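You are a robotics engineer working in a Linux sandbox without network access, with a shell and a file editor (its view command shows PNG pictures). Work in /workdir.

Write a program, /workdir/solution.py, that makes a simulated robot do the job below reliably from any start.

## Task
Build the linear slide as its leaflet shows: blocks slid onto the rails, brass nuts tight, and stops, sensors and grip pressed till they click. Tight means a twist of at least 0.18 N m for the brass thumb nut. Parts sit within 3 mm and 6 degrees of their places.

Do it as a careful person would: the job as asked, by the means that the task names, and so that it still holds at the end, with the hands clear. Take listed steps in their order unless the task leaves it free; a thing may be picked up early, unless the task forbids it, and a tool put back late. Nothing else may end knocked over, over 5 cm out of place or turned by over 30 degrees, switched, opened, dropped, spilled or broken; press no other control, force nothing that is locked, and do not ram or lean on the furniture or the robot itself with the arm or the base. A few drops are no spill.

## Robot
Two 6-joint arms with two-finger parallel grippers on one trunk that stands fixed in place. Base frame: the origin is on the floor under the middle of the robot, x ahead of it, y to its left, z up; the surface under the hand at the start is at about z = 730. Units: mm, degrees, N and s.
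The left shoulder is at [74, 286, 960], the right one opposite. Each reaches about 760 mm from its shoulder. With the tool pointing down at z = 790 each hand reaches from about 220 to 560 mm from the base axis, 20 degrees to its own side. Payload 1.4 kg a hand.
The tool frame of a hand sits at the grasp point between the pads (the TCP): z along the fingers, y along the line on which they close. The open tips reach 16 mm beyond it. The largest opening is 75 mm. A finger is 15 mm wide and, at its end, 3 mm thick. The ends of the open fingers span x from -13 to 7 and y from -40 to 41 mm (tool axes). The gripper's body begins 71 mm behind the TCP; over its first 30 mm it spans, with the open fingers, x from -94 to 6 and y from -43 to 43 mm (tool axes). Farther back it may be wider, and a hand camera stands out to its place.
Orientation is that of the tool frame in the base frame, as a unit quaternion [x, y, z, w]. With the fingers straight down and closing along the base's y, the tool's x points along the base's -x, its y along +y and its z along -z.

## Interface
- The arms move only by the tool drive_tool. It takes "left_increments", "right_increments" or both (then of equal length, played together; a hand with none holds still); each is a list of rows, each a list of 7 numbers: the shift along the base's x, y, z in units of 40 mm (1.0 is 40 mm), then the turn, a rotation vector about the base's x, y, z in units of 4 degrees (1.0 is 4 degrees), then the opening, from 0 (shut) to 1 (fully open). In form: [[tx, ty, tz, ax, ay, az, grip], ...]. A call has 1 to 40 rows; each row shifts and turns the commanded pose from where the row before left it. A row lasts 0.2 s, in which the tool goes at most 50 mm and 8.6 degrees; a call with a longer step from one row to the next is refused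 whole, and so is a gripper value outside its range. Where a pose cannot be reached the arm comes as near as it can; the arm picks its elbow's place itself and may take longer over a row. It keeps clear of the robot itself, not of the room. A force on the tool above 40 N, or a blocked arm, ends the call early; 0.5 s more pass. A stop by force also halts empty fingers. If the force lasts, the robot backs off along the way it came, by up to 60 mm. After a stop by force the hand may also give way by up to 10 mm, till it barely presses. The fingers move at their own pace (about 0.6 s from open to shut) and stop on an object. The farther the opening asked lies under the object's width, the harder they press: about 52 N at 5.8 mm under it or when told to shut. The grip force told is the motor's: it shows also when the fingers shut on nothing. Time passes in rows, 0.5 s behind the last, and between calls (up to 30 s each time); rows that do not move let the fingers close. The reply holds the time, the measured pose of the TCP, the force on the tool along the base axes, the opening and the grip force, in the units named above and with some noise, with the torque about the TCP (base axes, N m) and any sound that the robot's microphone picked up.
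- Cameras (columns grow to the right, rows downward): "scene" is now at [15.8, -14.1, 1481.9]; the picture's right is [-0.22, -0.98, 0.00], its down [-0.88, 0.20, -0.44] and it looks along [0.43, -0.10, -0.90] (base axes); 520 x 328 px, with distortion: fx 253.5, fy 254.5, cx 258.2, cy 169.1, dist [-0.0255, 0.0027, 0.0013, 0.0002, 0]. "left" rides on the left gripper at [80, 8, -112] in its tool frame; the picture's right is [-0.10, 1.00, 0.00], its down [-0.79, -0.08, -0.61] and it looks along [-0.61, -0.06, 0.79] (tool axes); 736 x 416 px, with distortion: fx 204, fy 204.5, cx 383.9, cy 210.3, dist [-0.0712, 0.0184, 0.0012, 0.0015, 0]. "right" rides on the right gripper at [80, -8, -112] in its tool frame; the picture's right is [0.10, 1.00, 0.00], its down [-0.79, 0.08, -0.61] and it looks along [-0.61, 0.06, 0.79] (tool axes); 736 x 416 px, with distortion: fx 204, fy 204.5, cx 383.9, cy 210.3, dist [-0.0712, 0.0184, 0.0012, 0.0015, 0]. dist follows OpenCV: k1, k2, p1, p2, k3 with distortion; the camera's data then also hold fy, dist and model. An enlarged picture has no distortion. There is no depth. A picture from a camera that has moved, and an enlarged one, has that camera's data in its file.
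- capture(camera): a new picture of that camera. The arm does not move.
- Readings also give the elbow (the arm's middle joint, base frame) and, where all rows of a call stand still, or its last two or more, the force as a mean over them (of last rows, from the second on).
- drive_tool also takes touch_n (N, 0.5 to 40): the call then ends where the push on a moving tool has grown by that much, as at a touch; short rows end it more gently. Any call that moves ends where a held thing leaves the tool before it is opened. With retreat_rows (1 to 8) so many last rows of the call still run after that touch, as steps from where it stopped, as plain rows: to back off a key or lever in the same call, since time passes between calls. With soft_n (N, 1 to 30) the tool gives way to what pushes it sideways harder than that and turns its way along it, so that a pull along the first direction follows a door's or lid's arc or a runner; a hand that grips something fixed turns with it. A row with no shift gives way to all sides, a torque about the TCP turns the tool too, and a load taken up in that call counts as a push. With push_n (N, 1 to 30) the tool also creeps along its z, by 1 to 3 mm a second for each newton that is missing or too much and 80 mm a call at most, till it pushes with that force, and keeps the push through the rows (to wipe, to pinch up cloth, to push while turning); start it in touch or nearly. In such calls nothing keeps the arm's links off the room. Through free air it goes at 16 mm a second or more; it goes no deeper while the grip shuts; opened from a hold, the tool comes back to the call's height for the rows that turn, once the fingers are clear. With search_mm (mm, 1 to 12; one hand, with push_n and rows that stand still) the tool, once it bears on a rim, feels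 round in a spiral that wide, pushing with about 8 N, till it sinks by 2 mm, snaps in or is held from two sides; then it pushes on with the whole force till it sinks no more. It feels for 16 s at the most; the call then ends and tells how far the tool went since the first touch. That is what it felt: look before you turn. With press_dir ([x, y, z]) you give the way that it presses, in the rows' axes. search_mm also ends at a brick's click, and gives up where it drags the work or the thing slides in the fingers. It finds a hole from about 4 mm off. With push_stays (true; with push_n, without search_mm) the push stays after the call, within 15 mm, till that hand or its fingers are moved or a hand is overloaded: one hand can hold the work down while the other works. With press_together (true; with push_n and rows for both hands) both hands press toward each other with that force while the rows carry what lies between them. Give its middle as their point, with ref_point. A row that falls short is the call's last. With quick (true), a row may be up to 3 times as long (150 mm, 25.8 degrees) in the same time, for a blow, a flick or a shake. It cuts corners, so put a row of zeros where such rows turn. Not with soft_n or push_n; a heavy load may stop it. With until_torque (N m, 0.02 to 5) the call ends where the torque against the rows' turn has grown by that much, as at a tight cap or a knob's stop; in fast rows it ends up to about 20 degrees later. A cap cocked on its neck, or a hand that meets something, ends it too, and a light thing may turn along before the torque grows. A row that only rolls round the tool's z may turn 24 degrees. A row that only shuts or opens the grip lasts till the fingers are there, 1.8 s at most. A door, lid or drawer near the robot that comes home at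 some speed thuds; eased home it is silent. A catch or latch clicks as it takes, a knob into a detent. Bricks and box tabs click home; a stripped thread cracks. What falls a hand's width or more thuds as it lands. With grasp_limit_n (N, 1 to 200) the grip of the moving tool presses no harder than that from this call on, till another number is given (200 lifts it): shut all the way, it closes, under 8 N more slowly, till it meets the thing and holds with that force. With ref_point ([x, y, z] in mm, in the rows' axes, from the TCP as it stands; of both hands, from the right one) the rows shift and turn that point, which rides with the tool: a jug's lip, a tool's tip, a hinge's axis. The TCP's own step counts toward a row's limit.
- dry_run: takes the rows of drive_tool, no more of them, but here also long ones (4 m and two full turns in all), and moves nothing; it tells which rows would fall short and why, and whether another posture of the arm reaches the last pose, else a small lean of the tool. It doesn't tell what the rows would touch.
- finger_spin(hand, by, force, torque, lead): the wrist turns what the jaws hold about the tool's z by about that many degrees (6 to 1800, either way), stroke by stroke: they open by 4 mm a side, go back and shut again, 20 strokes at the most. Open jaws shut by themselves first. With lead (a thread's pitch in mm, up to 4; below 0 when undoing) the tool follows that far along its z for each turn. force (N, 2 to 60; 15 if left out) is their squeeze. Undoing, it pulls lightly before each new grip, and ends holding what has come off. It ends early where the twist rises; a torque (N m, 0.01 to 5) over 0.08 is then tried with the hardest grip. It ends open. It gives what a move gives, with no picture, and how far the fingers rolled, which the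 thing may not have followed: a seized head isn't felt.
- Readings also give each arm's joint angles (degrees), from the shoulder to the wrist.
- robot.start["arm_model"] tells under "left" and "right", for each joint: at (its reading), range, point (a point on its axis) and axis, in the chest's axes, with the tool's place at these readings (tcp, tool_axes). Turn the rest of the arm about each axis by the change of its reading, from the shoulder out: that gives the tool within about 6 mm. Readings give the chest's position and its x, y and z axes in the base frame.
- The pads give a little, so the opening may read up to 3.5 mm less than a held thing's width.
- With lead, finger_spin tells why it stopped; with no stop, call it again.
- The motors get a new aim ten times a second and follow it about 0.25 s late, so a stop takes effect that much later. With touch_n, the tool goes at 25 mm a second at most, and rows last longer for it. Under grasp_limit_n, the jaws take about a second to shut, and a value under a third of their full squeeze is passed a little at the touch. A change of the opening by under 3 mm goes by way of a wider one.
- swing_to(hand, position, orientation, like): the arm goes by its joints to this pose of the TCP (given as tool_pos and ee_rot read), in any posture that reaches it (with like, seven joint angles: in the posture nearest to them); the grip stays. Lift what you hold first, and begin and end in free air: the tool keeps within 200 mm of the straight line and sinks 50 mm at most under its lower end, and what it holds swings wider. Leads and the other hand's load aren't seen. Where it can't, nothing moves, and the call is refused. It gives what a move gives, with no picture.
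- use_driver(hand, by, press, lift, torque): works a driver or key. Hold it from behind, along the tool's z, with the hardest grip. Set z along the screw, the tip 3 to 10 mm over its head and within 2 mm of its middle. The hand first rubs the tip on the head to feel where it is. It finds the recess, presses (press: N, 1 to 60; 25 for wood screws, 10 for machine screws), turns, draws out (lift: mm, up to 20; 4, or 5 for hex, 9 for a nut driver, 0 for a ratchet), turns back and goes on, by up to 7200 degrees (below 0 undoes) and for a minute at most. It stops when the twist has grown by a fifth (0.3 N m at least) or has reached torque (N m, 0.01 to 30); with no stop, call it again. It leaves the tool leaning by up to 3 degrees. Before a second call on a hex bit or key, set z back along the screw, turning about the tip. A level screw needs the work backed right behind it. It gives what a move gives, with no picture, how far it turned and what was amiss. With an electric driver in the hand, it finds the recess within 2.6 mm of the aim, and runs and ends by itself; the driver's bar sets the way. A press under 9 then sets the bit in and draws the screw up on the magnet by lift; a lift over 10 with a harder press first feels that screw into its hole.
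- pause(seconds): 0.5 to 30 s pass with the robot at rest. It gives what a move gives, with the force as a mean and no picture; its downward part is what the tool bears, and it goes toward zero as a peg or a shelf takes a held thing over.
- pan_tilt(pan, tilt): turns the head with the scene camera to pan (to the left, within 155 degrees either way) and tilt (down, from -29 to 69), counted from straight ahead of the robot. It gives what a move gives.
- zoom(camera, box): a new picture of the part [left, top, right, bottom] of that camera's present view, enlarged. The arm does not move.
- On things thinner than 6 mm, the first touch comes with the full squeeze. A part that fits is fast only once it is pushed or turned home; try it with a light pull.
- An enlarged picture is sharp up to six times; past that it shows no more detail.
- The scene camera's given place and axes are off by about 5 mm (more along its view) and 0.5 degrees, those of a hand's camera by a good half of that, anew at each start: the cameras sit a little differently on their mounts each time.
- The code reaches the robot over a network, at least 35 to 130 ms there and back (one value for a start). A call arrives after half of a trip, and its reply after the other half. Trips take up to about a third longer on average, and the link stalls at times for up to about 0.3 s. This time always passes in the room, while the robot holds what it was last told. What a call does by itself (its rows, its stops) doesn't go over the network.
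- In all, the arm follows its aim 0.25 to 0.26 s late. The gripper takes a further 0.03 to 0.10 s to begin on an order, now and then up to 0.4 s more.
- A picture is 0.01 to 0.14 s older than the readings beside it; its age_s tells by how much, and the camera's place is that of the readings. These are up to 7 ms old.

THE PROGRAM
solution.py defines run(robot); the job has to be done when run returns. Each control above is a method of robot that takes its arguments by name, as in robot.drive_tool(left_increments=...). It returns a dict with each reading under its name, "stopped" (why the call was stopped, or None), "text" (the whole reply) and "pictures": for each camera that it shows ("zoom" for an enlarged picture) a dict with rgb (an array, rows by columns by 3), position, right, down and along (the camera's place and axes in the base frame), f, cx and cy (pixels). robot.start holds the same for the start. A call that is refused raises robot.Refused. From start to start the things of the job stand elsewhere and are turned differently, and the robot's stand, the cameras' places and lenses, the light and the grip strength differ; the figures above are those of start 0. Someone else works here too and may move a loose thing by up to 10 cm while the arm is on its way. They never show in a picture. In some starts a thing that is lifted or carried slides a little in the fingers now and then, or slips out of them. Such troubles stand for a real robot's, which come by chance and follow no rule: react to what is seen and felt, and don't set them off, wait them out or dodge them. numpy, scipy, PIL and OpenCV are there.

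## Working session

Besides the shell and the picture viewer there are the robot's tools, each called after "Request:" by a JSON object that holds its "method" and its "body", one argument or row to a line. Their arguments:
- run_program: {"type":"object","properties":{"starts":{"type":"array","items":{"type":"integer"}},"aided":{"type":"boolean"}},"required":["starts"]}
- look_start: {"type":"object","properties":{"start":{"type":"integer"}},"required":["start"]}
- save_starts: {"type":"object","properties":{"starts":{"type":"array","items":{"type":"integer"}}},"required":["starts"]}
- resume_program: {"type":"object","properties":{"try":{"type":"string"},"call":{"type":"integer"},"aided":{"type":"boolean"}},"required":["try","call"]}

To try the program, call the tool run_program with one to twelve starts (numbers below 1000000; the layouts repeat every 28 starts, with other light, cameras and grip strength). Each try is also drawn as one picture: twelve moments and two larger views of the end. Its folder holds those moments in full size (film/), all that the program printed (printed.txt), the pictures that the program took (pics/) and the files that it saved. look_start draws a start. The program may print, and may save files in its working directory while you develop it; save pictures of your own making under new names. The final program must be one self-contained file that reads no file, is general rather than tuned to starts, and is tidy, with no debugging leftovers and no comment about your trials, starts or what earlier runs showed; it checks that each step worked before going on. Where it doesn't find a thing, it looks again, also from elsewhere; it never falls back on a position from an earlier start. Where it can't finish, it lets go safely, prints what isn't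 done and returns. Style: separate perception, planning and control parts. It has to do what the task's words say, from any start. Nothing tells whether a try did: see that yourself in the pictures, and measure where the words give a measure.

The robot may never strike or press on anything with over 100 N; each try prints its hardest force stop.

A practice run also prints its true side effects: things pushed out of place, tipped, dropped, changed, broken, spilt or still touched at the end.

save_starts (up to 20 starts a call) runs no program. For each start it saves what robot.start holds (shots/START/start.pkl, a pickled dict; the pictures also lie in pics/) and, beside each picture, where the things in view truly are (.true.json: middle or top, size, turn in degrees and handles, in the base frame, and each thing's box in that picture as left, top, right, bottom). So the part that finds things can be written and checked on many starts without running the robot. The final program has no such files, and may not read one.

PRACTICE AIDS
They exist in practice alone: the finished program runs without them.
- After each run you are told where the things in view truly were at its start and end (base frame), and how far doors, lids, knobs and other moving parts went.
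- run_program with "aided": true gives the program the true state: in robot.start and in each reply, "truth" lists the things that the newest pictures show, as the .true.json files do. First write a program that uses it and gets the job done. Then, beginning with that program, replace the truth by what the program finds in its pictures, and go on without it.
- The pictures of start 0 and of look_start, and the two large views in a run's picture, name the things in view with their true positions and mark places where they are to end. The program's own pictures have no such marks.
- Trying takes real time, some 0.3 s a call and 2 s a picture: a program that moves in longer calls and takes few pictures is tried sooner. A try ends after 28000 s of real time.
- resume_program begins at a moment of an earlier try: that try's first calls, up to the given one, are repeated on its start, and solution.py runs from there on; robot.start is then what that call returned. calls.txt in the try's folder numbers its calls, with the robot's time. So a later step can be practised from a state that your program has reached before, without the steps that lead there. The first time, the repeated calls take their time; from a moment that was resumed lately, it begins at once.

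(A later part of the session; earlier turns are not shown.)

```bash
cd /workdir; ls; wc -l src/*.py; cat src/p0_head.py
```

```text
__pycache__
b1.py
b10.py
b2.py
b3.py
b4.py
b5.py
b6.py
b7.py
b8.py
b9.py
dev.py
ed.py
exp.py
mos.py
old
pics
plot.py
runs
shots
solution.py
src
start0
tmp
  201 src/p0_head.py
  133 src/p1_shapes.py
  190 src/p2_kinds.py
  226 src/p3_view.py
  334 src/p4_find.py
  231 src/p5_arm.py
  157 src/p6_eyes.py
 1472 total
"""Builds the linear slide of the leaflet with two soft arms.

Parts of this file: geometry and kinematics, part models, perception, planning, control, and the job.
Lengths are in mm. Poses are 4x4 matrices. Angles are in radians unless a name says otherwise.
"""
import functools
import itertools
import math

import cv2
import numpy as np

cv2.setNumThreads(1)

DEG = math.pi / 180
HANDS = ("left", "right")
MAT_Z = 730.0
UP = np.array([0.0, 0.0, 1.0])


# ---------------------------------------------------------------------------------------------------
# Geometry and kinematics
# ---------------------------------------------------------------------------------------------------

def norm(v):
    return float(np.linalg.norm(v))


def unit(v):
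    v = np.asarray(v, float)
    return v / (np.linalg.norm(v, axis=-1, keepdims=True) + 1e-12)


def wrap(angle, period=2 * math.pi):
    return (angle + period / 2) % period - period / 2


def rot(vector):
    return cv2.Rodrigues(np.asarray(vector, float).reshape(3, 1))[0]


def rotvec(R):
    return cv2.Rodrigues(np.ascontiguousarray(R[:3, :3]))[0].ravel()


def rot_x(a):
    c, s = math.cos(a), math.sin(a)
    return np.array([[1, 0, 0], [0, c, -s], [0, s, c]])


def rot_y(a):
    c, s = math.cos(a), math.sin(a)
    return np.array([[c, 0, s], [0, 1, 0], [-s, 0, c]])


def rot_z(a):
    c, s = math.cos(a), math.sin(a)
    return np.array([[c, -s, 0], [s, c, 0], [0, 0, 1]])


def pose(p=(0, 0, 0), R=None):
    T = np.eye(4)
    T[:3, 3] = p
    if R is not None:
        T[:3, :3] = R
    return T


def flat_pose(x, y, z=0.0, yaw=0.0):
    return pose((x, y, z), rot_z(yaw))


def inv(T):
    return np.linalg.inv(T)


def apply(T, points):
    return np.asarray(points, float) @ T[:3, :3].T + T[:3, 3]


def apply_all(poses, points):
    return np.asarray(points, float) @ poses[:, :3, :3].transpose(0, 2, 1) + poses[:, None, :3, 3]


def shifted(T, by):
    return pose(by) @ T


def raised(T, by):
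    return shifted(T, UP * by)


def turned(T, vector, about):
    """T turned by a rotation vector about a point."""
    R = rot(vector)
    return pose(about + R @ (T[:3, 3] - about), R @ T[:3, :3])


def nudged(T, twist):
    """T shifted by twist[:3] and turned about its own origin by twist[3:], both along the outer axes."""
    return pose(T[:3, 3] + twist[:3], rot(twist[3:]) @ T[:3, :3])


def twist_between(A, B):
    """The twist that nudges A into B."""
    return np.r_[B[:3, 3] - A[:3, 3], rotvec(B[:3, :3] @ A[:3, :3].T)]


def between(A, B, share):
    return nudged(A, share * twist_between(A, B))


def apart(A, B):
    return norm(A[:3, 3] - B[:3, 3])


def yaw_of(T):
    return math.atan2(T[1, 0], T[0, 0])


def tilt_of(T):
    return math.acos(np.clip(T[2, 2], -1, 1))


def quat_matrix(q):
    x, y, z, w = unit(q)
    return np.array([[1 - 2 * (y * y + z * z), 2 * (x * y - z * w), 2 * (x * z + y * w)],
                     [2 * (x * y + z * w), 1 - 2 * (x * x + z * z), 2 * (y * z - x * w)],
                     [2 * (x * z - y * w), 2 * (y * z + x * w), 1 - 2 * (x * x + y * y)]])


TOOL_DOWN = np.diag([-1.0, 1.0, -1.0])


def tool_rotation(heading, lean=0.0, roll=0.0):
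    """Fingers down, facing the heading, with their tips swung ahead by lean and sideways by roll."""
    return rot_z(heading) @ rot_x(roll) @ rot_y(-lean) @ TOOL_DOWN


def heading_of(T):
    return math.atan2(-T[0, 1], T[1, 1])


class Kinematics:
    """One arm. Its joints: swing, shoulder, elbow, wrist pitch, wrist yaw and roll."""

    SHOULDER, UPPER, FORE, WRIST = 20.0, 264.0, (245.0, 60.0), 74.0
    TCP = np.array([-44.0, 0.0, -166.3])

    def __init__(self, hand):
        side = 1 if hand == "left" else -1
        self.base = np.array([60.0, 300.0 * side, 960.0])
        self.sign = np.array([-side, 1, 1, 1, side, side])
        ends = np.array([self.from_readings([-148, -88, 0, 2, -88, 2, -118]),
                         self.from_readings([173, 118, 0, 175, 88, 178, 118])])
        self.low, self.high = ends.min(0), ends.max(0)

    def from_readings(self, degrees):
        return (np.delete(np.asarray(degrees, float), 2) - [0, 0, 90, 90, 90, 0]) * self.sign * DEG

    def chain(self, q):
        """The tool's pose, and a point and the direction of each joint's axis."""
        R0 = rot_z(q[0])
        shoulder = self.base + R0[:, 0] * self.SHOULDER
        elbow = shoulder + R0 @ rot_y(q[1])[:, 2] * self.UPPER
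        wrist = elbow + R0 @ rot_y(q[1] + q[2]) @ [self.FORE[0], 0, self.FORE[1]]
        R3 = R0 @ rot_y(q[1] + q[2] + q[3])
        centre = wrist - R3[:, 2] * self.WRIST
        R5 = R3 @ rot_x(q[4]) @ rot_z(q[5])
        points = np.array([self.base, shoulder, elbow, wrist, centre, centre])
        axes = np.array([UP, R0[:, 1], R0[:, 1], R0[:, 1], R3[:, 0], R5[:, 2]])
        return pose(centre + R5 @ self.TCP, R5 @ TOOL_DOWN), points, axes

    def forward(self, q):
        return self.chain(q)[0]

    def jacobian(self, q, at=(0, 0, 0)):
        """The twist that each joint gives to a point of the tool."""
        T, points, axes = self.chain(q)
        return np.vstack([np.cross(axes, apply(T, at) - points).T, axes.T])

    def inverse(self, T):
        """Elbow-up joints for one or many poses, and the mm of stretch that the arm has left there."""
        R = T[..., :3, :3] @ TOOL_DOWN
        centre = T[..., :3, 3] - R @ self.TCP - self.base
        swing = np.arctan2(centre[..., 1], centre[..., 0])
        c, s = np.cos(swing)[..., None], np.sin(swing)[..., None]
        ahead, aside = c * R[..., 0, :] + s * R[..., 1, :], c * R[..., 1, :] - s * R[..., 0, :]
        yaw = np.arcsin(np.clip(-aside[..., 2], -1, 1))
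        pitch, roll = np.arctan2(ahead[..., 2], R[..., 2, 2]), np.arctan2(aside[..., 0], aside[..., 1])
        r = np.hypot(centre[..., 0], centre[..., 1]) - self.SHOULDER + self.WRIST * np.sin(pitch)
        z = centre[..., 2] + self.WRIST * np.cos(pitch)
        span, fore = np.hypot(r, z), math.hypot(*self.FORE)
        bend = np.arccos(np.clip((span ** 2 - self.UPPER ** 2 - fore ** 2) / (2 * self.UPPER * fore), -1, 0.985))
        shoulder = np.arctan2(r, z) - np.arctan2(fore * np.sin(bend), self.UPPER + fore * np.cos(bend))
        elbow = bend - math.atan2(*self.FORE)
        return np.stack([swing, shoulder, elbow, pitch - shoulder - elbow, yaw, roll], -1), self.UPPER + fore - span

    def room(self, q):
        """The least angle that a joint has left to an end of its range."""
        return np.minimum(q - self.low, self.high - q).min(-1)
```

```bash
cd /workdir; cat src/p1_shapes.py src/p2_kinds.py
```

```text
# ---------------------------------------------------------------------------------------------------
# Models of the parts and of the gripper
# ---------------------------------------------------------------------------------------------------

UNSEEN = (0, 0)


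def rectangle(length, width, z, x=0.0, y=0.0):
    return np.array([[x + a * length / 2, y + b * width / 2, z] for a, b in ((-1, -1), (1, -1), (1, 1), (-1, 1))])


def section(x, width, low, high):
    return np.array([[x, -width / 2, low], [x, width / 2, low], [x, width / 2, high], [x, -width / 2, high]])


def circle(radius, z, x=0.0, y=0.0, count=16):
    a = np.arange(count) * 2 * math.pi / count
    return np.column_stack([x + radius * np.cos(a), y + radius * np.sin(a), np.full(count, float(z))])


class Shape:
    """Convex solids, which hide what is behind them, and sampled edges, which are looked for in pictures.

    An edge sample holds a point, a tangent, the normals of its two faces, the length that it stands for,
    and how well it shows as an outline and as a crease. A solid's tint tells whether it has the colour
    by which its part is found (1), may have it (0), or has another (-1).
    """

    def __init__(self):
        self.edges = np.zeros((0, 15))
        self.barrels, self.solids, self.patches = [], [], []
        self.corners = np.zeros((0, 3))
        self.tint = 1

    def tinted(self, tint):
        self.tint = tint
        return self

    def patch(self, corners, tint):
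        self.patches.append((corners, tint))
        return self

    def _edge(self, points, tangents, first, second, length, outline, crease):
        columns = [np.broadcast_to(c, (len(points), 3))
                   for c in (points, tangents, first, second, (length, outline, crease))]
        self.edges = np.vstack([self.edges, np.hstack(columns)])

    def line(self, a, b, first=UP, second=UP, outline=1.0, crease=1.0):
        a, b = np.asarray(a, float), np.asarray(b, float)
        length = norm(b - a)
        count = int(length / (1.2 if length > 100 else 0.6) + 0.01)
        if count > 0 and max(outline, crease) > 0:
            t = (np.arange(count)[:, None] + 0.5) / count
            self._edge(a + t * (b - a), unit(b - a), first, second, length / count, outline, crease)
        return self

    def ring(self, radius, z, x=0.0, y=0.0, below=(0, 1), above=(0, 1), outline=1.0, crease=1.0):
        """A circular edge; its faces' normals are given as (outward, upward)."""
        count = 12 * math.ceil(radius * 0.85)
        out = circle(1, 0, count=count)
        self._edge(out * radius + (x, y, z), np.cross(UP, out), out * below[0] + UP * below[1],
                   out * above[0] + UP * above[1], 2 * math.pi * radius / count, outline, crease)
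        return self

    def prism(self, low, high, foot=(0.3, 0.3), sides=(0.6, 0.2), top=(1.0, 0.8)):
        """The convex solid between two polygons, with weights (outline, crease) for its three kinds of edges."""
        low, high = np.asarray(low, float), np.asarray(high, float)
        corners = np.vstack([low, high])
        middle, after = corners.mean(0), np.roll(np.arange(len(low)), -1)
        anchors = np.vstack([(low + high + low[after] + high[after]) / 4, low[:1], high[:1]])
        normals = unit(np.vstack([np.cross(high[after] - low, high - low[after]),
                                  [np.cross(p[1] - p[0], p[2] - p[0]) for p in (low, high)]]))
        normals *= np.sign(np.sum(normals * (anchors - middle), 1))[:, None]
        self.solids.append((normals, np.sum(normals * anchors, 1), middle,
                            np.linalg.norm(corners - middle, axis=1).max()))
        self.corners = np.vstack([self.corners, corners])
        for i, j in enumerate(after):
            self.line(low[i], low[j], normals[i], normals[-2], *foot)
            self.line(high[i], high[j], normals[i], normals[-1], *top)
            self.line(low[j], high[j], normals[i], normals[j], *sides)
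        return self.patch(corners, self.tint)

    def bulk(self, low, high):
        return self.prism(low, high, UNSEEN, UNSEEN, UNSEEN)

    def lathe(self, profile, x=0.0, y=0.0, foot=(0.3, 0.3), outline=1.0, crease=0.5):
        """A round solid about an upright axis; the profile lists (radius, z) upwards."""
        steps = list(zip(profile, profile[1:]))
        normals = [(0, -1)] + [unit((b[1] - a[1], a[0] - b[0])) for a, b in steps] + [(0, 1)]
        for i, (radius, z) in enumerate(profile):
            self.ring(radius, z, x, y, normals[i], normals[i + 1], *(foot if i == 0 else (outline, crease)))
        for a, b in steps:
            self.bulk(circle(*a, x, y, 12), circle(*b, x, y, 12))
            if a[0] == b[0]:
                self.barrels.append((x, y, a[0], a[1], b[1], outline))
        return self

    def seen_edges(self, eye):
        """Points, tangents, lengths and weights of the edges that face an eye in the shape's frame."""
        e = self.edges
        sight = unit(eye - e[:, :3])
        first, second = np.sum(sight * e[:, 6:9], 1), np.sum(sight * e[:, 9:12], 1)
        weight = np.where(np.minimum(first, second) > 0, e[:, 14], e[:, 13]) * (np.maximum(first, second) > 0.1)
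        parts = [np.column_stack([e[:, :6], e[:, 12], weight])[weight > 0]]
        for x, y, radius, low, high, outline in self.barrels:
            distance = math.hypot(eye[0] - x, eye[1] - y)
            if distance > radius * 1.2:
                z = np.arange(low + 0.3, high, 0.6)
                for side in (-1, 1):
                    a = math.atan2(eye[1] - y, eye[0] - x) + side * math.acos(radius / distance)
                    rows = np.tile([x + radius * math.cos(a), y + radius * math.sin(a), 0, 0, 0, 1, 0.6, outline],
                                   (len(z), 1))
                    rows[:, 2] = z
                    parts.append(rows)
        return np.vstack(parts)

    def hides(self, eye, points, grow):
        """Which sight lines from the eye to the points pass through the shape, grown by some mm."""
        hidden = np.zeros(len(points), bool)
        sight = points - eye
        length = np.linalg.norm(sight, axis=1) + 1e-9
        for normals, offsets, middle, radius in self.solids:
            ahead = sight @ (middle - eye) / length
            miss = norm(middle - eye) ** 2 - ahead ** 2 + (ahead - np.clip(ahead, 0, length)) ** 2
            near = np.flatnonzero(miss < (radius + 2 * max(grow, 0)) ** 2)
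            if len(near):
                rate = sight[near] @ normals.T
                t = (offsets + grow - normals @ eye) / np.where(np.abs(rate) < 1e-9, 1e-9, rate)
                enter, leave = np.where(rate < 0, t, 0).max(1), np.where(rate >= 0, t, 1).min(1)
                hidden[near] |= np.maximum(enter, 0) < np.minimum(leave, 1)
        return hidden


SIGNS = (-1, 1)
CORNERS = list(itertools.product(SIGNS, SIGNS))
BED_TOP, RAIL_Y, RAIL_HEIGHT, BLOCK_X, BLOCK_HEIGHT, TABLE_TOP, STOP_X = 12.0, 36.0, 14.0, 28.2, 22.0, 8.0, 86.0
HOLDER_TOP, HOLDER_HOLES = 25.4, (-78.0, -26.0, 26.0, 78.0)
PIN_LENGTH = 22.0


def bed_shape(pin=11.7, pin_r=2.45, scale_pin=11.5, tab=9.0, tab_l=15.0, tab_w=7.0):
    top = BED_TOP
    shape = Shape().prism(rectangle(330, 170, 0), rectangle(330, 170, top), foot=(0.2, 0.2), top=(1, 0.5)).tinted(0)
    for a, b in CORNERS:
        shape.ring(2.95, top, a * STOP_X, b * RAIL_Y)
        shape.lathe([(pin_r, top), (pin_r, top + pin - 2), (1.5, top + pin)], a * 50, b * RAIL_Y, UNSEEN, 0.7, 1)
    for a in SIGNS:
        shape.lathe([(pin_r, top), (pin_r, top + scale_pin - 2), (1.5, top + scale_pin)], a * 62, -73, UNSEEN, 0.7, 1)
        shoulder = rectangle(tab_l, tab_w, top + tab - 2, a * 50, 73)
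        shape.prism(rectangle(tab_l, tab_w, top, a * 50, 73), shoulder, sides=(0.3, 0))
        shape.prism(shoulder, rectangle(tab_l - 2, tab_w - 2, top + tab, a * 50, 73), foot=UNSEEN)
    return shape


def rail_shape(width=16.0, flat=98.0, tip=103.0, nose_w=12.3, nose_z=11.0, hole=2.9):
    shape = Shape().prism(rectangle(2 * flat, width, 12), rectangle(2 * flat, width, RAIL_HEIGHT), UNSEEN, UNSEEN)
    shape.tinted(0).bulk(rectangle(2 * flat, width, 0), rectangle(2 * flat, width, 12))
    for a in SIGNS:
        shape.ring(hole, RAIL_HEIGHT, a * 50).ring(hole, RAIL_HEIGHT, a * STOP_X)
        shape.bulk(section(a * flat, width, 0, RAIL_HEIGHT), section(a * tip, nose_w, 0, nose_z))
        slope = unit((a * (RAIL_HEIGHT - nose_z), 0, tip - flat))
        shape.line((a * tip, -nose_w / 2, nose_z), (a * tip, nose_w / 2, nose_z), slope, slope)
        for b in SIGNS:
            shape.line((a * flat, b * width / 2, RAIL_HEIGHT), (a * tip, b * nose_w / 2, nose_z), slope, slope)
    return shape


def block_shape(length=56.0, width=34.0, steel=20.1, stud=2.8, tip=2.0, top=42.0, bevel=1.0, slot_w=17.0, slot_z=12.0,
                lip=4.0, neck=11.0):
    shape = Shape().tinted(0).prism(rectangle(length, width, 0), rectangle(length, width, BLOCK_HEIGHT), UNSEEN)
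    shape.patch(rectangle(2 * steel, width, BLOCK_HEIGHT), -1)
    for a in SIGNS:
        end, out = a * length / 2, (a, 0, 0)
        shape.patch(np.vstack([section(x, width, 0, BLOCK_HEIGHT) for x in (end, a * steel)]), 1)
        shape.line((a * steel, -width / 2, BLOCK_HEIGHT), (a * steel, width / 2, BLOCK_HEIGHT))
        shape.line((end, -slot_w / 2, slot_z), (end, slot_w / 2, slot_z), out, out)
        for b in SIGNS:
            outline = [(slot_w, slot_z), (slot_w, lip), (neck, lip), (neck, 0), (width, 0)]
            for (w0, z0), (w1, z1) in zip(outline, outline[1:]):
                shape.line((end, b * w0 / 2, z0), (end, b * w1 / 2, z1), out, out, 0, 0.3 if z0 else 0.8)
            side = (0, b, 0)
            shape.line((a * steel, b * width / 2, 0), (a * steel, b * width / 2, BLOCK_HEIGHT), side, side, 0, 0.5)
            shape.line((a * steel, b * width / 2, 0), (end, b * width / 2, 0), side, side, 0, 0.5)
    return shape.lathe([(stud, BLOCK_HEIGHT), (stud, top - bevel), (tip, top)], foot=UNSEEN, outline=0.6)


def table_shape(length=110.0, width=108.0, hole=3.85, post=7.0, tip=5.7, top=36.0, bevel=1.0):
    shape = Shape().prism(rectangle(length, width, 6), rectangle(length, width, TABLE_TOP), UNSEEN, UNSEEN)
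    shape.tinted(0).bulk(rectangle(length, width, 0), rectangle(length, width, 6))
    for a, b in CORNERS:
        shape.ring(hole, TABLE_TOP, a * BLOCK_X, b * RAIL_Y, crease=2.0)
    return shape.lathe([(post, TABLE_TOP), (post, top - bevel), (tip, top)], foot=UNSEEN, outline=0.6)


def bar_shape(length=144.0, width=16.0, height=14.0, hole=2.9):
    shape = Shape().prism(rectangle(length, width, 0), rectangle(length, width, height), (0.5, 0.5), top=(1, 0.4))
    return shape.ring(hole, height, 62).ring(hole, height, -62)


def nut_shape(radius=12.85, rim=12.2, low=4.0, top=14.5, bevel=0.8, hole=3.45, hub=7.0):
    shape = Shape().tinted(0).bulk(circle(hub, 0), circle(hub, low))
    shape.lathe([(radius, low), (radius, top - bevel), (rim, top)], foot=(0.5, 0.5))
    shape.ring(hole, top).ring(hole, 0, below=(0, -1), above=(0, -1)).ring(hub, 0, below=(0, -1), above=(0, -1))
    return shape.patch(circle(rim, top), 1)


def stop_shape(pin=2.5, tip=1.7, point=1.5, head=11.9, neck=22.0, bevel=2.5, rim=10.5, top=38.0):
    shape = Shape().tinted(-1).lathe([(tip, 0), (pin, point), (pin, neck)], foot=(0.5, 0.5), outline=0.7, crease=0.2)
    return shape.tinted(1).lathe([(head, neck), (head, top - bevel), (rim, top)], foot=(1, 0.6), crease=0.3)


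def grip_shape(radius=12.9, shoulder=20.0, rim=9.0, top=26.0):
    shape = Shape().tinted(0).lathe([(radius, 0), (radius, shoulder), (rim, top)], foot=(0.3, 0.3), crease=0.2)
    shape.patch(circle(rim + 1, top - 1), 1)
    return shape.ring(7.5, 0, below=(0, -1), above=(0, -1), crease=0.5)


def sensor_shape(length=28.0, width=16.0, top=25.4, lamp=2.5, lamp_z=26.0):
    return Shape().prism(rectangle(length, width, 0), rectangle(length, width, top), (0.6, 0.6)).ring(lamp, lamp_z)


def holder_shape():
    shape = Shape().prism(rectangle(190, 40, 0), rectangle(190, 40, HOLDER_TOP))
    for x in HOLDER_HOLES:
        shape.ring(3.35, HOLDER_TOP, x, crease=2.0)
    return shape


def box(length, width, low, high, x=0.0, y=0.0):
    """A volume: its middle, its half sizes, and the radius by which it is widened sideways."""
    return np.array([x, y, (low + high) / 2, length / 2, width / 2, (high - low) / 2, 0])


def drum(radius, low, high, x=0.0, y=0.0):
    return np.array([x, y, (low + high) / 2, 0, 0, (high - low) / 2, radius])


class Hold:
    """A way to pinch a part: where, across which of its axes and how wide, and how much worse it is than the best."""

    def __init__(self, centre, axis, width, cost=0.0, round_about=False):
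        self.centre, self.axis, self.width, self.cost = np.array(centre, float), axis, width, cost
        self.round_about = round_about


class Kind:
    """A sort of thing. It looks the same after a turn by 1/folds of a circle about its z; round things have 0 folds."""

    def __init__(self, name, count, colour, folds, shape, volumes, holds=(), tumbles=(), weight=0.0):
        self.name, self.count, self.colour, self.folds = name, count, colour, folds
        self.shape, self.volumes, self.holds, self.weight = shape, volumes, holds, weight
        self.middle = volumes[0][:3]
        self.size = 2 * np.linalg.norm(shape.corners - self.middle, axis=1).max()
        self.rests = [self.resting(R) for R in (np.eye(3), *tumbles)]

    def resting(self, R):
        """The pose with this rotation that lies on z = 0 with its middle over the origin."""
        middle = R @ self.middle
        return pose((-middle[0], -middle[1], -(self.shape.corners @ R[2]).min()), R)


ON_SIDE, ON_END, ON_HEAD = rot_x(90 * DEG), rot_y(90 * DEG), rot_y(180 * DEG)

BED = Kind("bed", 1, "dark", 1, bed_shape(),
           [box(330, 170, 0, BED_TOP)] + [drum(2.5, 0, 24, a * 50, b * RAIL_Y) for a, b in CORNERS]
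           + [drum(2.5, 0, 24, a * 62, -73) for a in SIGNS] + [box(15, 7, 0, 21, a * 50, 73) for a in SIGNS])
HOLDER = Kind("holder", 1, "wood", 2, holder_shape(), [box(190, 40, 0, HOLDER_TOP)])
RAIL = Kind("rail", 2, "light", 2, rail_shape(), [box(206, 16, 0, RAIL_HEIGHT)],
            [Hold((x, 0, 11), "y", 16, (x / 30) ** 2) for x in (0, -20, 20, -40, 40, -65, 65)])
BLOCK = Kind("block", 4, "green", 2, block_shape(), [box(56, 34, 0, BLOCK_HEIGHT), drum(3, 22, 42)],
             [Hold((0, 0, 14), "y", 34), Hold((0, 0, 14), "x", 56, 1), Hold((0, 0, 33), "y", 5.6, 4, True)],
             [ON_SIDE, ON_END, rot_x(127 * DEG)])
STOP = Kind("stop", 4, "red", 0, stop_shape(), [drum(12, PIN_LENGTH, 38), drum(2.5, 0, PIN_LENGTH)],
            [Hold((0, 0, 32.5), "y", 24), Hold((0, 0, 27.5), "y", 24, 0.5)], [ON_END, ON_HEAD])
TABLE = Kind("table", 1, "light", 2, table_shape(), [box(110, 108, 0, TABLE_TOP), drum(7, 8, 36)],
             [Hold((0, 0, 24), "y", 14, 0, True)])
NUT = Kind("nut", 4, "yellow", 0, nut_shape(), [drum(13, 0, 14.5)],
           [Hold((0, 0, 11), "y", 25.5), Hold((0, 0, 5), "y", 25.5, 1)], [ON_END, ON_HEAD])
GRIP = Kind("grip", 1, "dark", 0, grip_shape(), [drum(13, 0, 26)], [Hold((0, 0, 13), "y", 26)], [ON_END, ON_HEAD])
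BLUE, YELLOW = (Kind(colour + " sensor", 1, colour, 2, sensor_shape(), [box(28, 16, 0, 25.4)],
                     [Hold((0, 0, 16), "x", 28), Hold((0, 0, 16), "y", 16, 0.3), Hold((0, 3, 16), "x", 28, 1.5)],
                     [ON_SIDE, ON_END, ON_HEAD]) for colour in ("blue", "yellow"))
BAR = Kind("scale bar", 1, "light", 1, bar_shape(), [box(144, 16, 0, 14)],
           [Hold((x, 0, 11), "y", 16, (x / 40) ** 2) for x in (0, -22, 22, -45, 45)])
PART_KINDS = (TABLE, RAIL, BAR, BLOCK, STOP, YELLOW, NUT, BLUE, GRIP)

FULL_OPENING = 75.0
PINCH = np.array([-0.5, 0.0, 11.0])
# A finger in sections along the tool's z: z, x of its far edge, its thickness at its near and at its far edge.
FINGER = np.array([[16.5, -4.0, 1.6, 1.6], [-8.0, -24.5, 6.3, 5.0], [-26.0, -38.0, 12.8, 8.0],
                   [-45.0, -66.0, 19.5, 12.0], [-56.0, -100.0, 23.5, 20.0], [-67.0, -100.0, 23.5, 23.5]])
FINGER_NEAR = 5.5


@functools.lru_cache(None)
def gripper_shape(opening):
    shape = Shape().bulk(rectangle(106, 130, -62, -44), rectangle(106, 130, -92, -44))
    shape.bulk(rectangle(70, 70, -92, -44), rectangle(70, 70, -220, -44))
    for a in SIGNS:
        y = opening / 2
        cuts = [np.array([[FINGER_NEAR, y, z], [FINGER_NEAR, y + thick, z], [far, y + thin, z], [far, y, z]])
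                * (1, a, 1) for z, far, thick, thin in FINGER]
        for low, high in zip(cuts, cuts[1:]):
            shape.bulk(low, high)
        for low, high in zip(cuts[:2], cuts[1:]):
            shape.line(low[1], high[1], (1, 0, 0), (1, 0, 0)).line(low[3], high[3], (0, -a, 0), (0, -a, 0))
        shape.line(cuts[0][0], cuts[0][1], (1, 0, 0), (1, 0, 0), 3, 3)
        shape.line(cuts[0][0], cuts[0][3], (0, -a, 0), (0, -a, 0))
    return shape


def gripper_balls(opening):
    """Balls (x, y, z, radius) that cover the gripper's surface; all but the fingers' ends carry a margin."""
    balls = [(80, 0, -112, 22), (30, 0, -112, 12), (-44, 0, -125, 38), (-44, 0, -170, 45)]
    balls += [(x, y, -80, 14) for x in (-88, -44, 0) for y in (-38, 0, 38)]
    for z in (16.5, 12.5, 8, 3, -3, -10, -18, -26, -35, -45, -51, -56, -66):
        far, thick, thin = (np.interp(-z, -FINGER[:, 0], FINGER[:, i]) for i in (1, 2, 3))
        spots = [(FINGER_NEAR, thick), (far, thin), ((FINGER_NEAR + far) / 2, (thick + thin) / 2), (far, 0)]
        spots += [(FINGER_NEAR, 0)] * (z > 0)
        balls += [(x, a * (opening / 2 + y + (y > 0)), z, max(-z / 12, 0)) for x, y in spots for a in SIGNS]
    return np.array(balls)
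```

```bash
cd /workdir; cat src/p3_view.py
```

```text
# ---------------------------------------------------------------------------------------------------
# Perception: laying models on pictures
# ---------------------------------------------------------------------------------------------------

class View:
    """A picture with its lens. Camera axes: x to the right, y down, z along the view."""

    def __init__(self, picture):
        self.rgb = np.ascontiguousarray(picture["rgb"], np.uint8)
        self.height, self.width = self.rgb.shape[:2]
        self.focal = np.array([picture["f"], picture.get("fy", picture["f"])], float)
        self.centre = np.array([picture["cx"], picture["cy"]], float)
        dist = picture.get("dist")
        self.dist = np.zeros(5) if dist is None else np.asarray(dist, float)
        u, _, vt = np.linalg.svd(np.column_stack([picture["right"], picture["down"], picture["along"]]))
        self.told = pose(picture["position"], u @ vt)
        self.pose = self.told.copy()
        self._slopes = {}

    def pixels(self, points):
        """Pixels of points given in the camera's frame."""
        xy = points[..., :2] / np.maximum(points[..., 2:], 1.0)
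        if self.dist.any():
            k1, k2, p1, p2, k3 = self.dist
            x, y = xy[..., 0], xy[..., 1]
            r2 = np.minimum(x * x + y * y, 9.0)
            gain = 1 + r2 * (k1 + r2 * (k2 + r2 * k3))
            xy = np.stack([x * gain + 2 * p1 * x * y + p2 * (r2 + 2 * x * x),
                           y * gain + p1 * (r2 + 2 * y * y) + 2 * p2 * x * y], -1)
        return xy * self.focal + self.centre

    def project(self, points):
        return self.pixels(apply(inv(self.pose), points))

    def rays(self, pixels):
        K = np.array([[self.focal[0], 0, self.centre[0]], [0, self.focal[1], self.centre[1]], [0, 0, 1]])
        stop = (cv2.TERM_CRITERIA_COUNT, 30, 0)
        xy = cv2.undistortPointsIter(np.asarray(pixels, float).reshape(-1, 1, 2), K, self.dist, None, None, stop)
        return np.c_[xy.reshape(-1, 2), np.ones(len(xy))] @ self.pose[:3, :3].T

    def on_level(self, pixels, z):
        rays, eye = self.rays(pixels), self.pose[:3, 3]
        return eye + rays * ((z - eye[2]) / rays[:, 2:])

    def scale_at(self, point):
        """Pixels per mm at a point."""
        return self.focal[0] / max((point - self.pose[:3, 3]) @ self.pose[:3, 2], 20.0)

    def inside(self, pixels, border=2):
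        return ((pixels[..., 0] >= border) & (pixels[..., 0] <= self.width - 1 - border)
                & (pixels[..., 1] >= border) & (pixels[..., 1] <= self.height - 1 - border))

    def slopes(self, blur):
        """Gradients of the picture's three channels, scaled so that dark edges count too."""
        if blur not in self._slopes:
            image = cv2.GaussianBlur(self.rgb.astype(np.float32), (0, 0), blur)
            level = cv2.blur(image.mean(2), (9, 9))[..., None]
            image = cv2.transform(image, np.array([[0.33, 0.34, 0.33], [1, -1, 0], [0.4, 0.4, -0.8]], np.float32))
            gain = (blur + 0.5) / 8 / np.sqrt((level + 25) / 125)
            self._slopes[blur] = (cv2.Sobel(image, -1, 1, 0) * gain, cv2.Sobel(image, -1, 0, 1) * gain)
        return self._slopes[blur]

    def contrast(self, pixels, normals, blur):
        """Strength of edges that run across the normals, at an array of pixels for each normal."""
        grid = pixels.astype(np.float32)
        gx, gy = (cv2.remap(g, grid, None, cv2.INTER_LINEAR) for g in self.slopes(blur))
        nx, ny = (normals[:, i, None, None].astype(np.float32) for i in (0, 1))
        across = np.sqrt(np.sum((gx * nx + gy * ny) ** 2, -1))
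        lengthwise = np.sqrt(np.sum((gy * nx - gx * ny) ** 2, -1))
        return np.maximum(across - 0.7 * lengthwise, 0)


class Body:
    """A shape at a pose; its blur is how far its outline may be off when it hides other things."""

    def __init__(self, shape, at, blur=0.7):
        self.shape, self.pose, self.blur = shape, at, blur

    def moved(self, motion):
        return Body(self.shape, motion @ self.pose, self.blur)

    def in_view(self, view):
        local = apply(inv(view.pose) @ self.pose, self.shape.corners)
        pixels = view.pixels(local)
        return local[:, 2].max() > 0 and np.all(pixels.max(0) > 0) and np.all(pixels.min(0) < (view.width, view.height))


def edge_samples(view, bodies, others=(), spacing=3.0):
    """Points, tangents and weights of the bodies' edges that the view should show."""
    rows, owners, eye = [np.zeros((0, 7))], [], view.pose[:3, 3]
    bodies = [body for body in bodies if body.in_view(view)]
    for body in bodies:
        e = body.shape.seen_edges(apply(inv(body.pose), eye))
        points, tangents = apply(body.pose, e[:, :3]), e[:, 3:6] @ body.pose[:3, :3].T
        pixels = view.project(points)
        span = np.linalg.norm(view.project(points + tangents * e[:, 6:7]) - pixels, axis=1)
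        span = np.minimum(span, spacing) * (view.inside(pixels, 3) & (unit(points - eye) @ view.pose[:3, 2] > 0.35))
        keep = np.diff(np.floor(np.r_[0, np.cumsum(span)] / spacing + 1e-6)) > 0
        rows.append(np.column_stack([points, tangents, e[:, 7]])[keep])
        owners += [id(body)] * int(keep.sum())
    rows, owners = np.vstack(rows), np.array(owners)
    for body in [other for other in others if other.in_view(view)] + bodies:
        back = inv(body.pose)
        local, local_eye, own = apply(back, rows[:, :3]), apply(back, eye), owners == id(body)
        hidden = np.zeros(len(rows), bool)
        for chosen, grow in ((own, -0.2), (~own, body.blur)):
            if chosen.any():
                hidden[chosen] = body.shape.hides(local_eye, local[chosen], grow)
        rows, owners = rows[~hidden], owners[~hidden]
    return rows[:, :3], rows[:, 3:6], rows[:, 6]


def image_edges(view, points, tangents):
    pixels = view.project(points)
    along = unit(view.project(points + 0.2 * tangents) - pixels)
    return pixels, np.column_stack([-along[:, 1], along[:, 0]])


def match_edges(view, pixels, normals, reach):
    """For each sample the offsets and the quality of up to three picture edges across it."""
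    blur = 0.7 if reach < 9 else 1.3
    step = 0.5 if reach < 5 else 1.0
    steps = np.arange(-reach - step, reach + 1.01 * step, step)
    value = view.contrast(pixels[:, None] + normals[:, None] * steps[:, None], normals, blur)
    before, mid, after = value[:, :-2], value[:, 1:-1], value[:, 2:]
    peaks = np.where((mid > before) & (mid >= after), mid, 0)
    best = np.argsort(-peaks, 1)[:, :3]
    before, mid, after, peaks = (np.take_along_axis(a, best, 1) for a in (before, mid, after, peaks))
    offsets = steps[1:-1][best] + step * np.clip((after - before) / (2 * (2 * mid - before - after) + 1e-6), -1, 1)
    quality = np.clip((peaks - 1.2) / 4.0, 0, 1) * np.sqrt(peaks / (peaks[:, :1] + 1e-6))
    return offsets, quality


def slack(shift, turn, axes=np.eye(4)):
    """The covariance of a twist, from its spreads in mm and degrees along the axes of a pose."""
    spread = np.r_[np.broadcast_to(shift, 3), np.broadcast_to(turn, 3) * DEG]
    root = np.kron(np.eye(2), axes[:3, :3]) * np.maximum(spread, [1e-3] * 3 + [1e-5] * 3)
    return root @ root.T


def motion_about(point, twist):
    return nudged(pose(point), twist) @ pose(-point)


def pixel_rates(view, points, about):
    """How the points' pixels move with a twist about a point."""
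    pixels = view.project(points)
    rate = np.stack([(view.project(points + 0.1 * axis) - pixels) / 0.1 for axis in np.eye(3)], -1)
    return np.concatenate([rate, np.cross((points - about)[:, None], rate)], -1)


class Fit:
    """A twist about a point that lays edges on a picture, with the share of them that it shows and their number."""

    def __init__(self, about, twist, cov, support=0.0, count=0.0):
        self.twist, self.cov, self.support, self.count = twist, cov, support, count
        self.motion = motion_about(about, twist)

    def good(self, support=0.6, count=25):
        return self.support >= support and self.count >= count


def align(view, samples, about, cov, twist, reaches):
    """Refines a twist, searching so many pixels to each side of the edges in each round."""
    home, home_tangents, weights = samples
    prior = np.linalg.inv(cov)
    for reach in reaches:
        motion = motion_about(about, twist)
        points = apply(motion, home)
        pixels, normals = image_edges(view, points, home_tangents @ motion[:3, :3].T)
        J = np.einsum("ni,nij->nj", normals, pixel_rates(view, points, about + twist[:3]))
        offsets, quality = match_edges(view, pixels, normals, reach)
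        step = np.zeros(6)
        for scale in np.geomspace(reach * 0.8, max(reach * 0.25, 0.7), 5):
            belief = quality / (1 + ((offsets - (J @ step)[:, None]) / scale) ** 2) ** 2
            pick = (np.arange(len(J)), belief.argmax(1))
            w = weights * belief[pick] * 0.25 / scale ** 2
            info = (J.T * w) @ J + prior
            step = np.linalg.solve(info, (J.T * w) @ offsets[pick] - prior @ twist)
        twist = twist + step
    close = quality * (np.abs(offsets - (J @ step)[:, None]) < 1.0 + 0.2 * view.scale_at(points.mean(0)))
    support = weights @ np.minimum(2 * close.max(1), 1) / weights.sum()
    return Fit(about, twist, np.linalg.inv(info), float(support), float(weights.sum()))


def likely_shifts(view, samples, spread):
    """The shifts in pixels, within a covariance, that bring most edges onto edges of the picture."""
    points, tangents, weights = (column[::len(column) // 200 + 1] for column in samples)
    pixels, normals = image_edges(view, points, tangents)
    reach = np.clip(3.2 * np.sqrt(np.diag(spread)), 2, 70)
    step = max(1.5, reach.max() / 16)
    shifts = np.stack(np.meshgrid(*(np.arange(-int(r / step), int(r / step) + 1) * step for r in reach)), -1)
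    flat = shifts.reshape(-1, 2)
    score = weights @ np.minimum(view.contrast(pixels[:, None] + flat, normals, 1.3 if step < 2.5 else 2.2), 8)
    score = score * (1 - 0.015 * np.sum(flat @ np.linalg.inv(spread) * flat, 1))
    score = score.reshape(shifts.shape[:2]).astype(np.float32)
    peaks = (score >= cv2.dilate(score, np.ones((3, 3)))) & (score >= min(0.75 * score.max(), score.max()))
    return shifts[peaks][np.argsort(-score[peaks])[:3]]


def locate(view, bodies, others, about, cov):
    """Fits bodies, which move as one by a twist of the given covariance, to a view."""
    samples = edge_samples(view, bodies, others)
    if len(samples[0]) < 8:
        return Fit(about, np.zeros(6), cov)
    rates = pixel_rates(view, samples[0], about)
    mean = rates.mean(0)
    spread = mean @ cov @ mean.T + 0.3 * np.eye(2)
    gain = cov @ mean.T @ np.linalg.inv(spread)
    rest = math.sqrt(max(np.einsum("nij,jk,nik->", rates, cov - gain @ mean @ cov, rates) / len(rates), 0))
    reaches = [reach for reach in (16, 10, 6) if reach < 3 * rest] + [4, 2.5]
    best = None
    for shift in likely_shifts(view, samples, spread):
        fit = align(view, samples, about, cov, gain @ shift, reaches)
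        if best is None or fit.support > best.support + 0.01:
            best = fit
        if best.support > 0.88:
            break
    if norm(mean @ best.twist) > 4:
        points, tangents, weights = edge_samples(view, [body.moved(best.motion) for body in bodies], others)
        if len(points) < 8:
            return Fit(about, np.zeros(6), cov)
        samples = (apply(inv(best.motion), points), tangents @ best.motion[:3, :3], weights)
    return align(view, samples, about, cov, best.twist, [2.5, 2])
```

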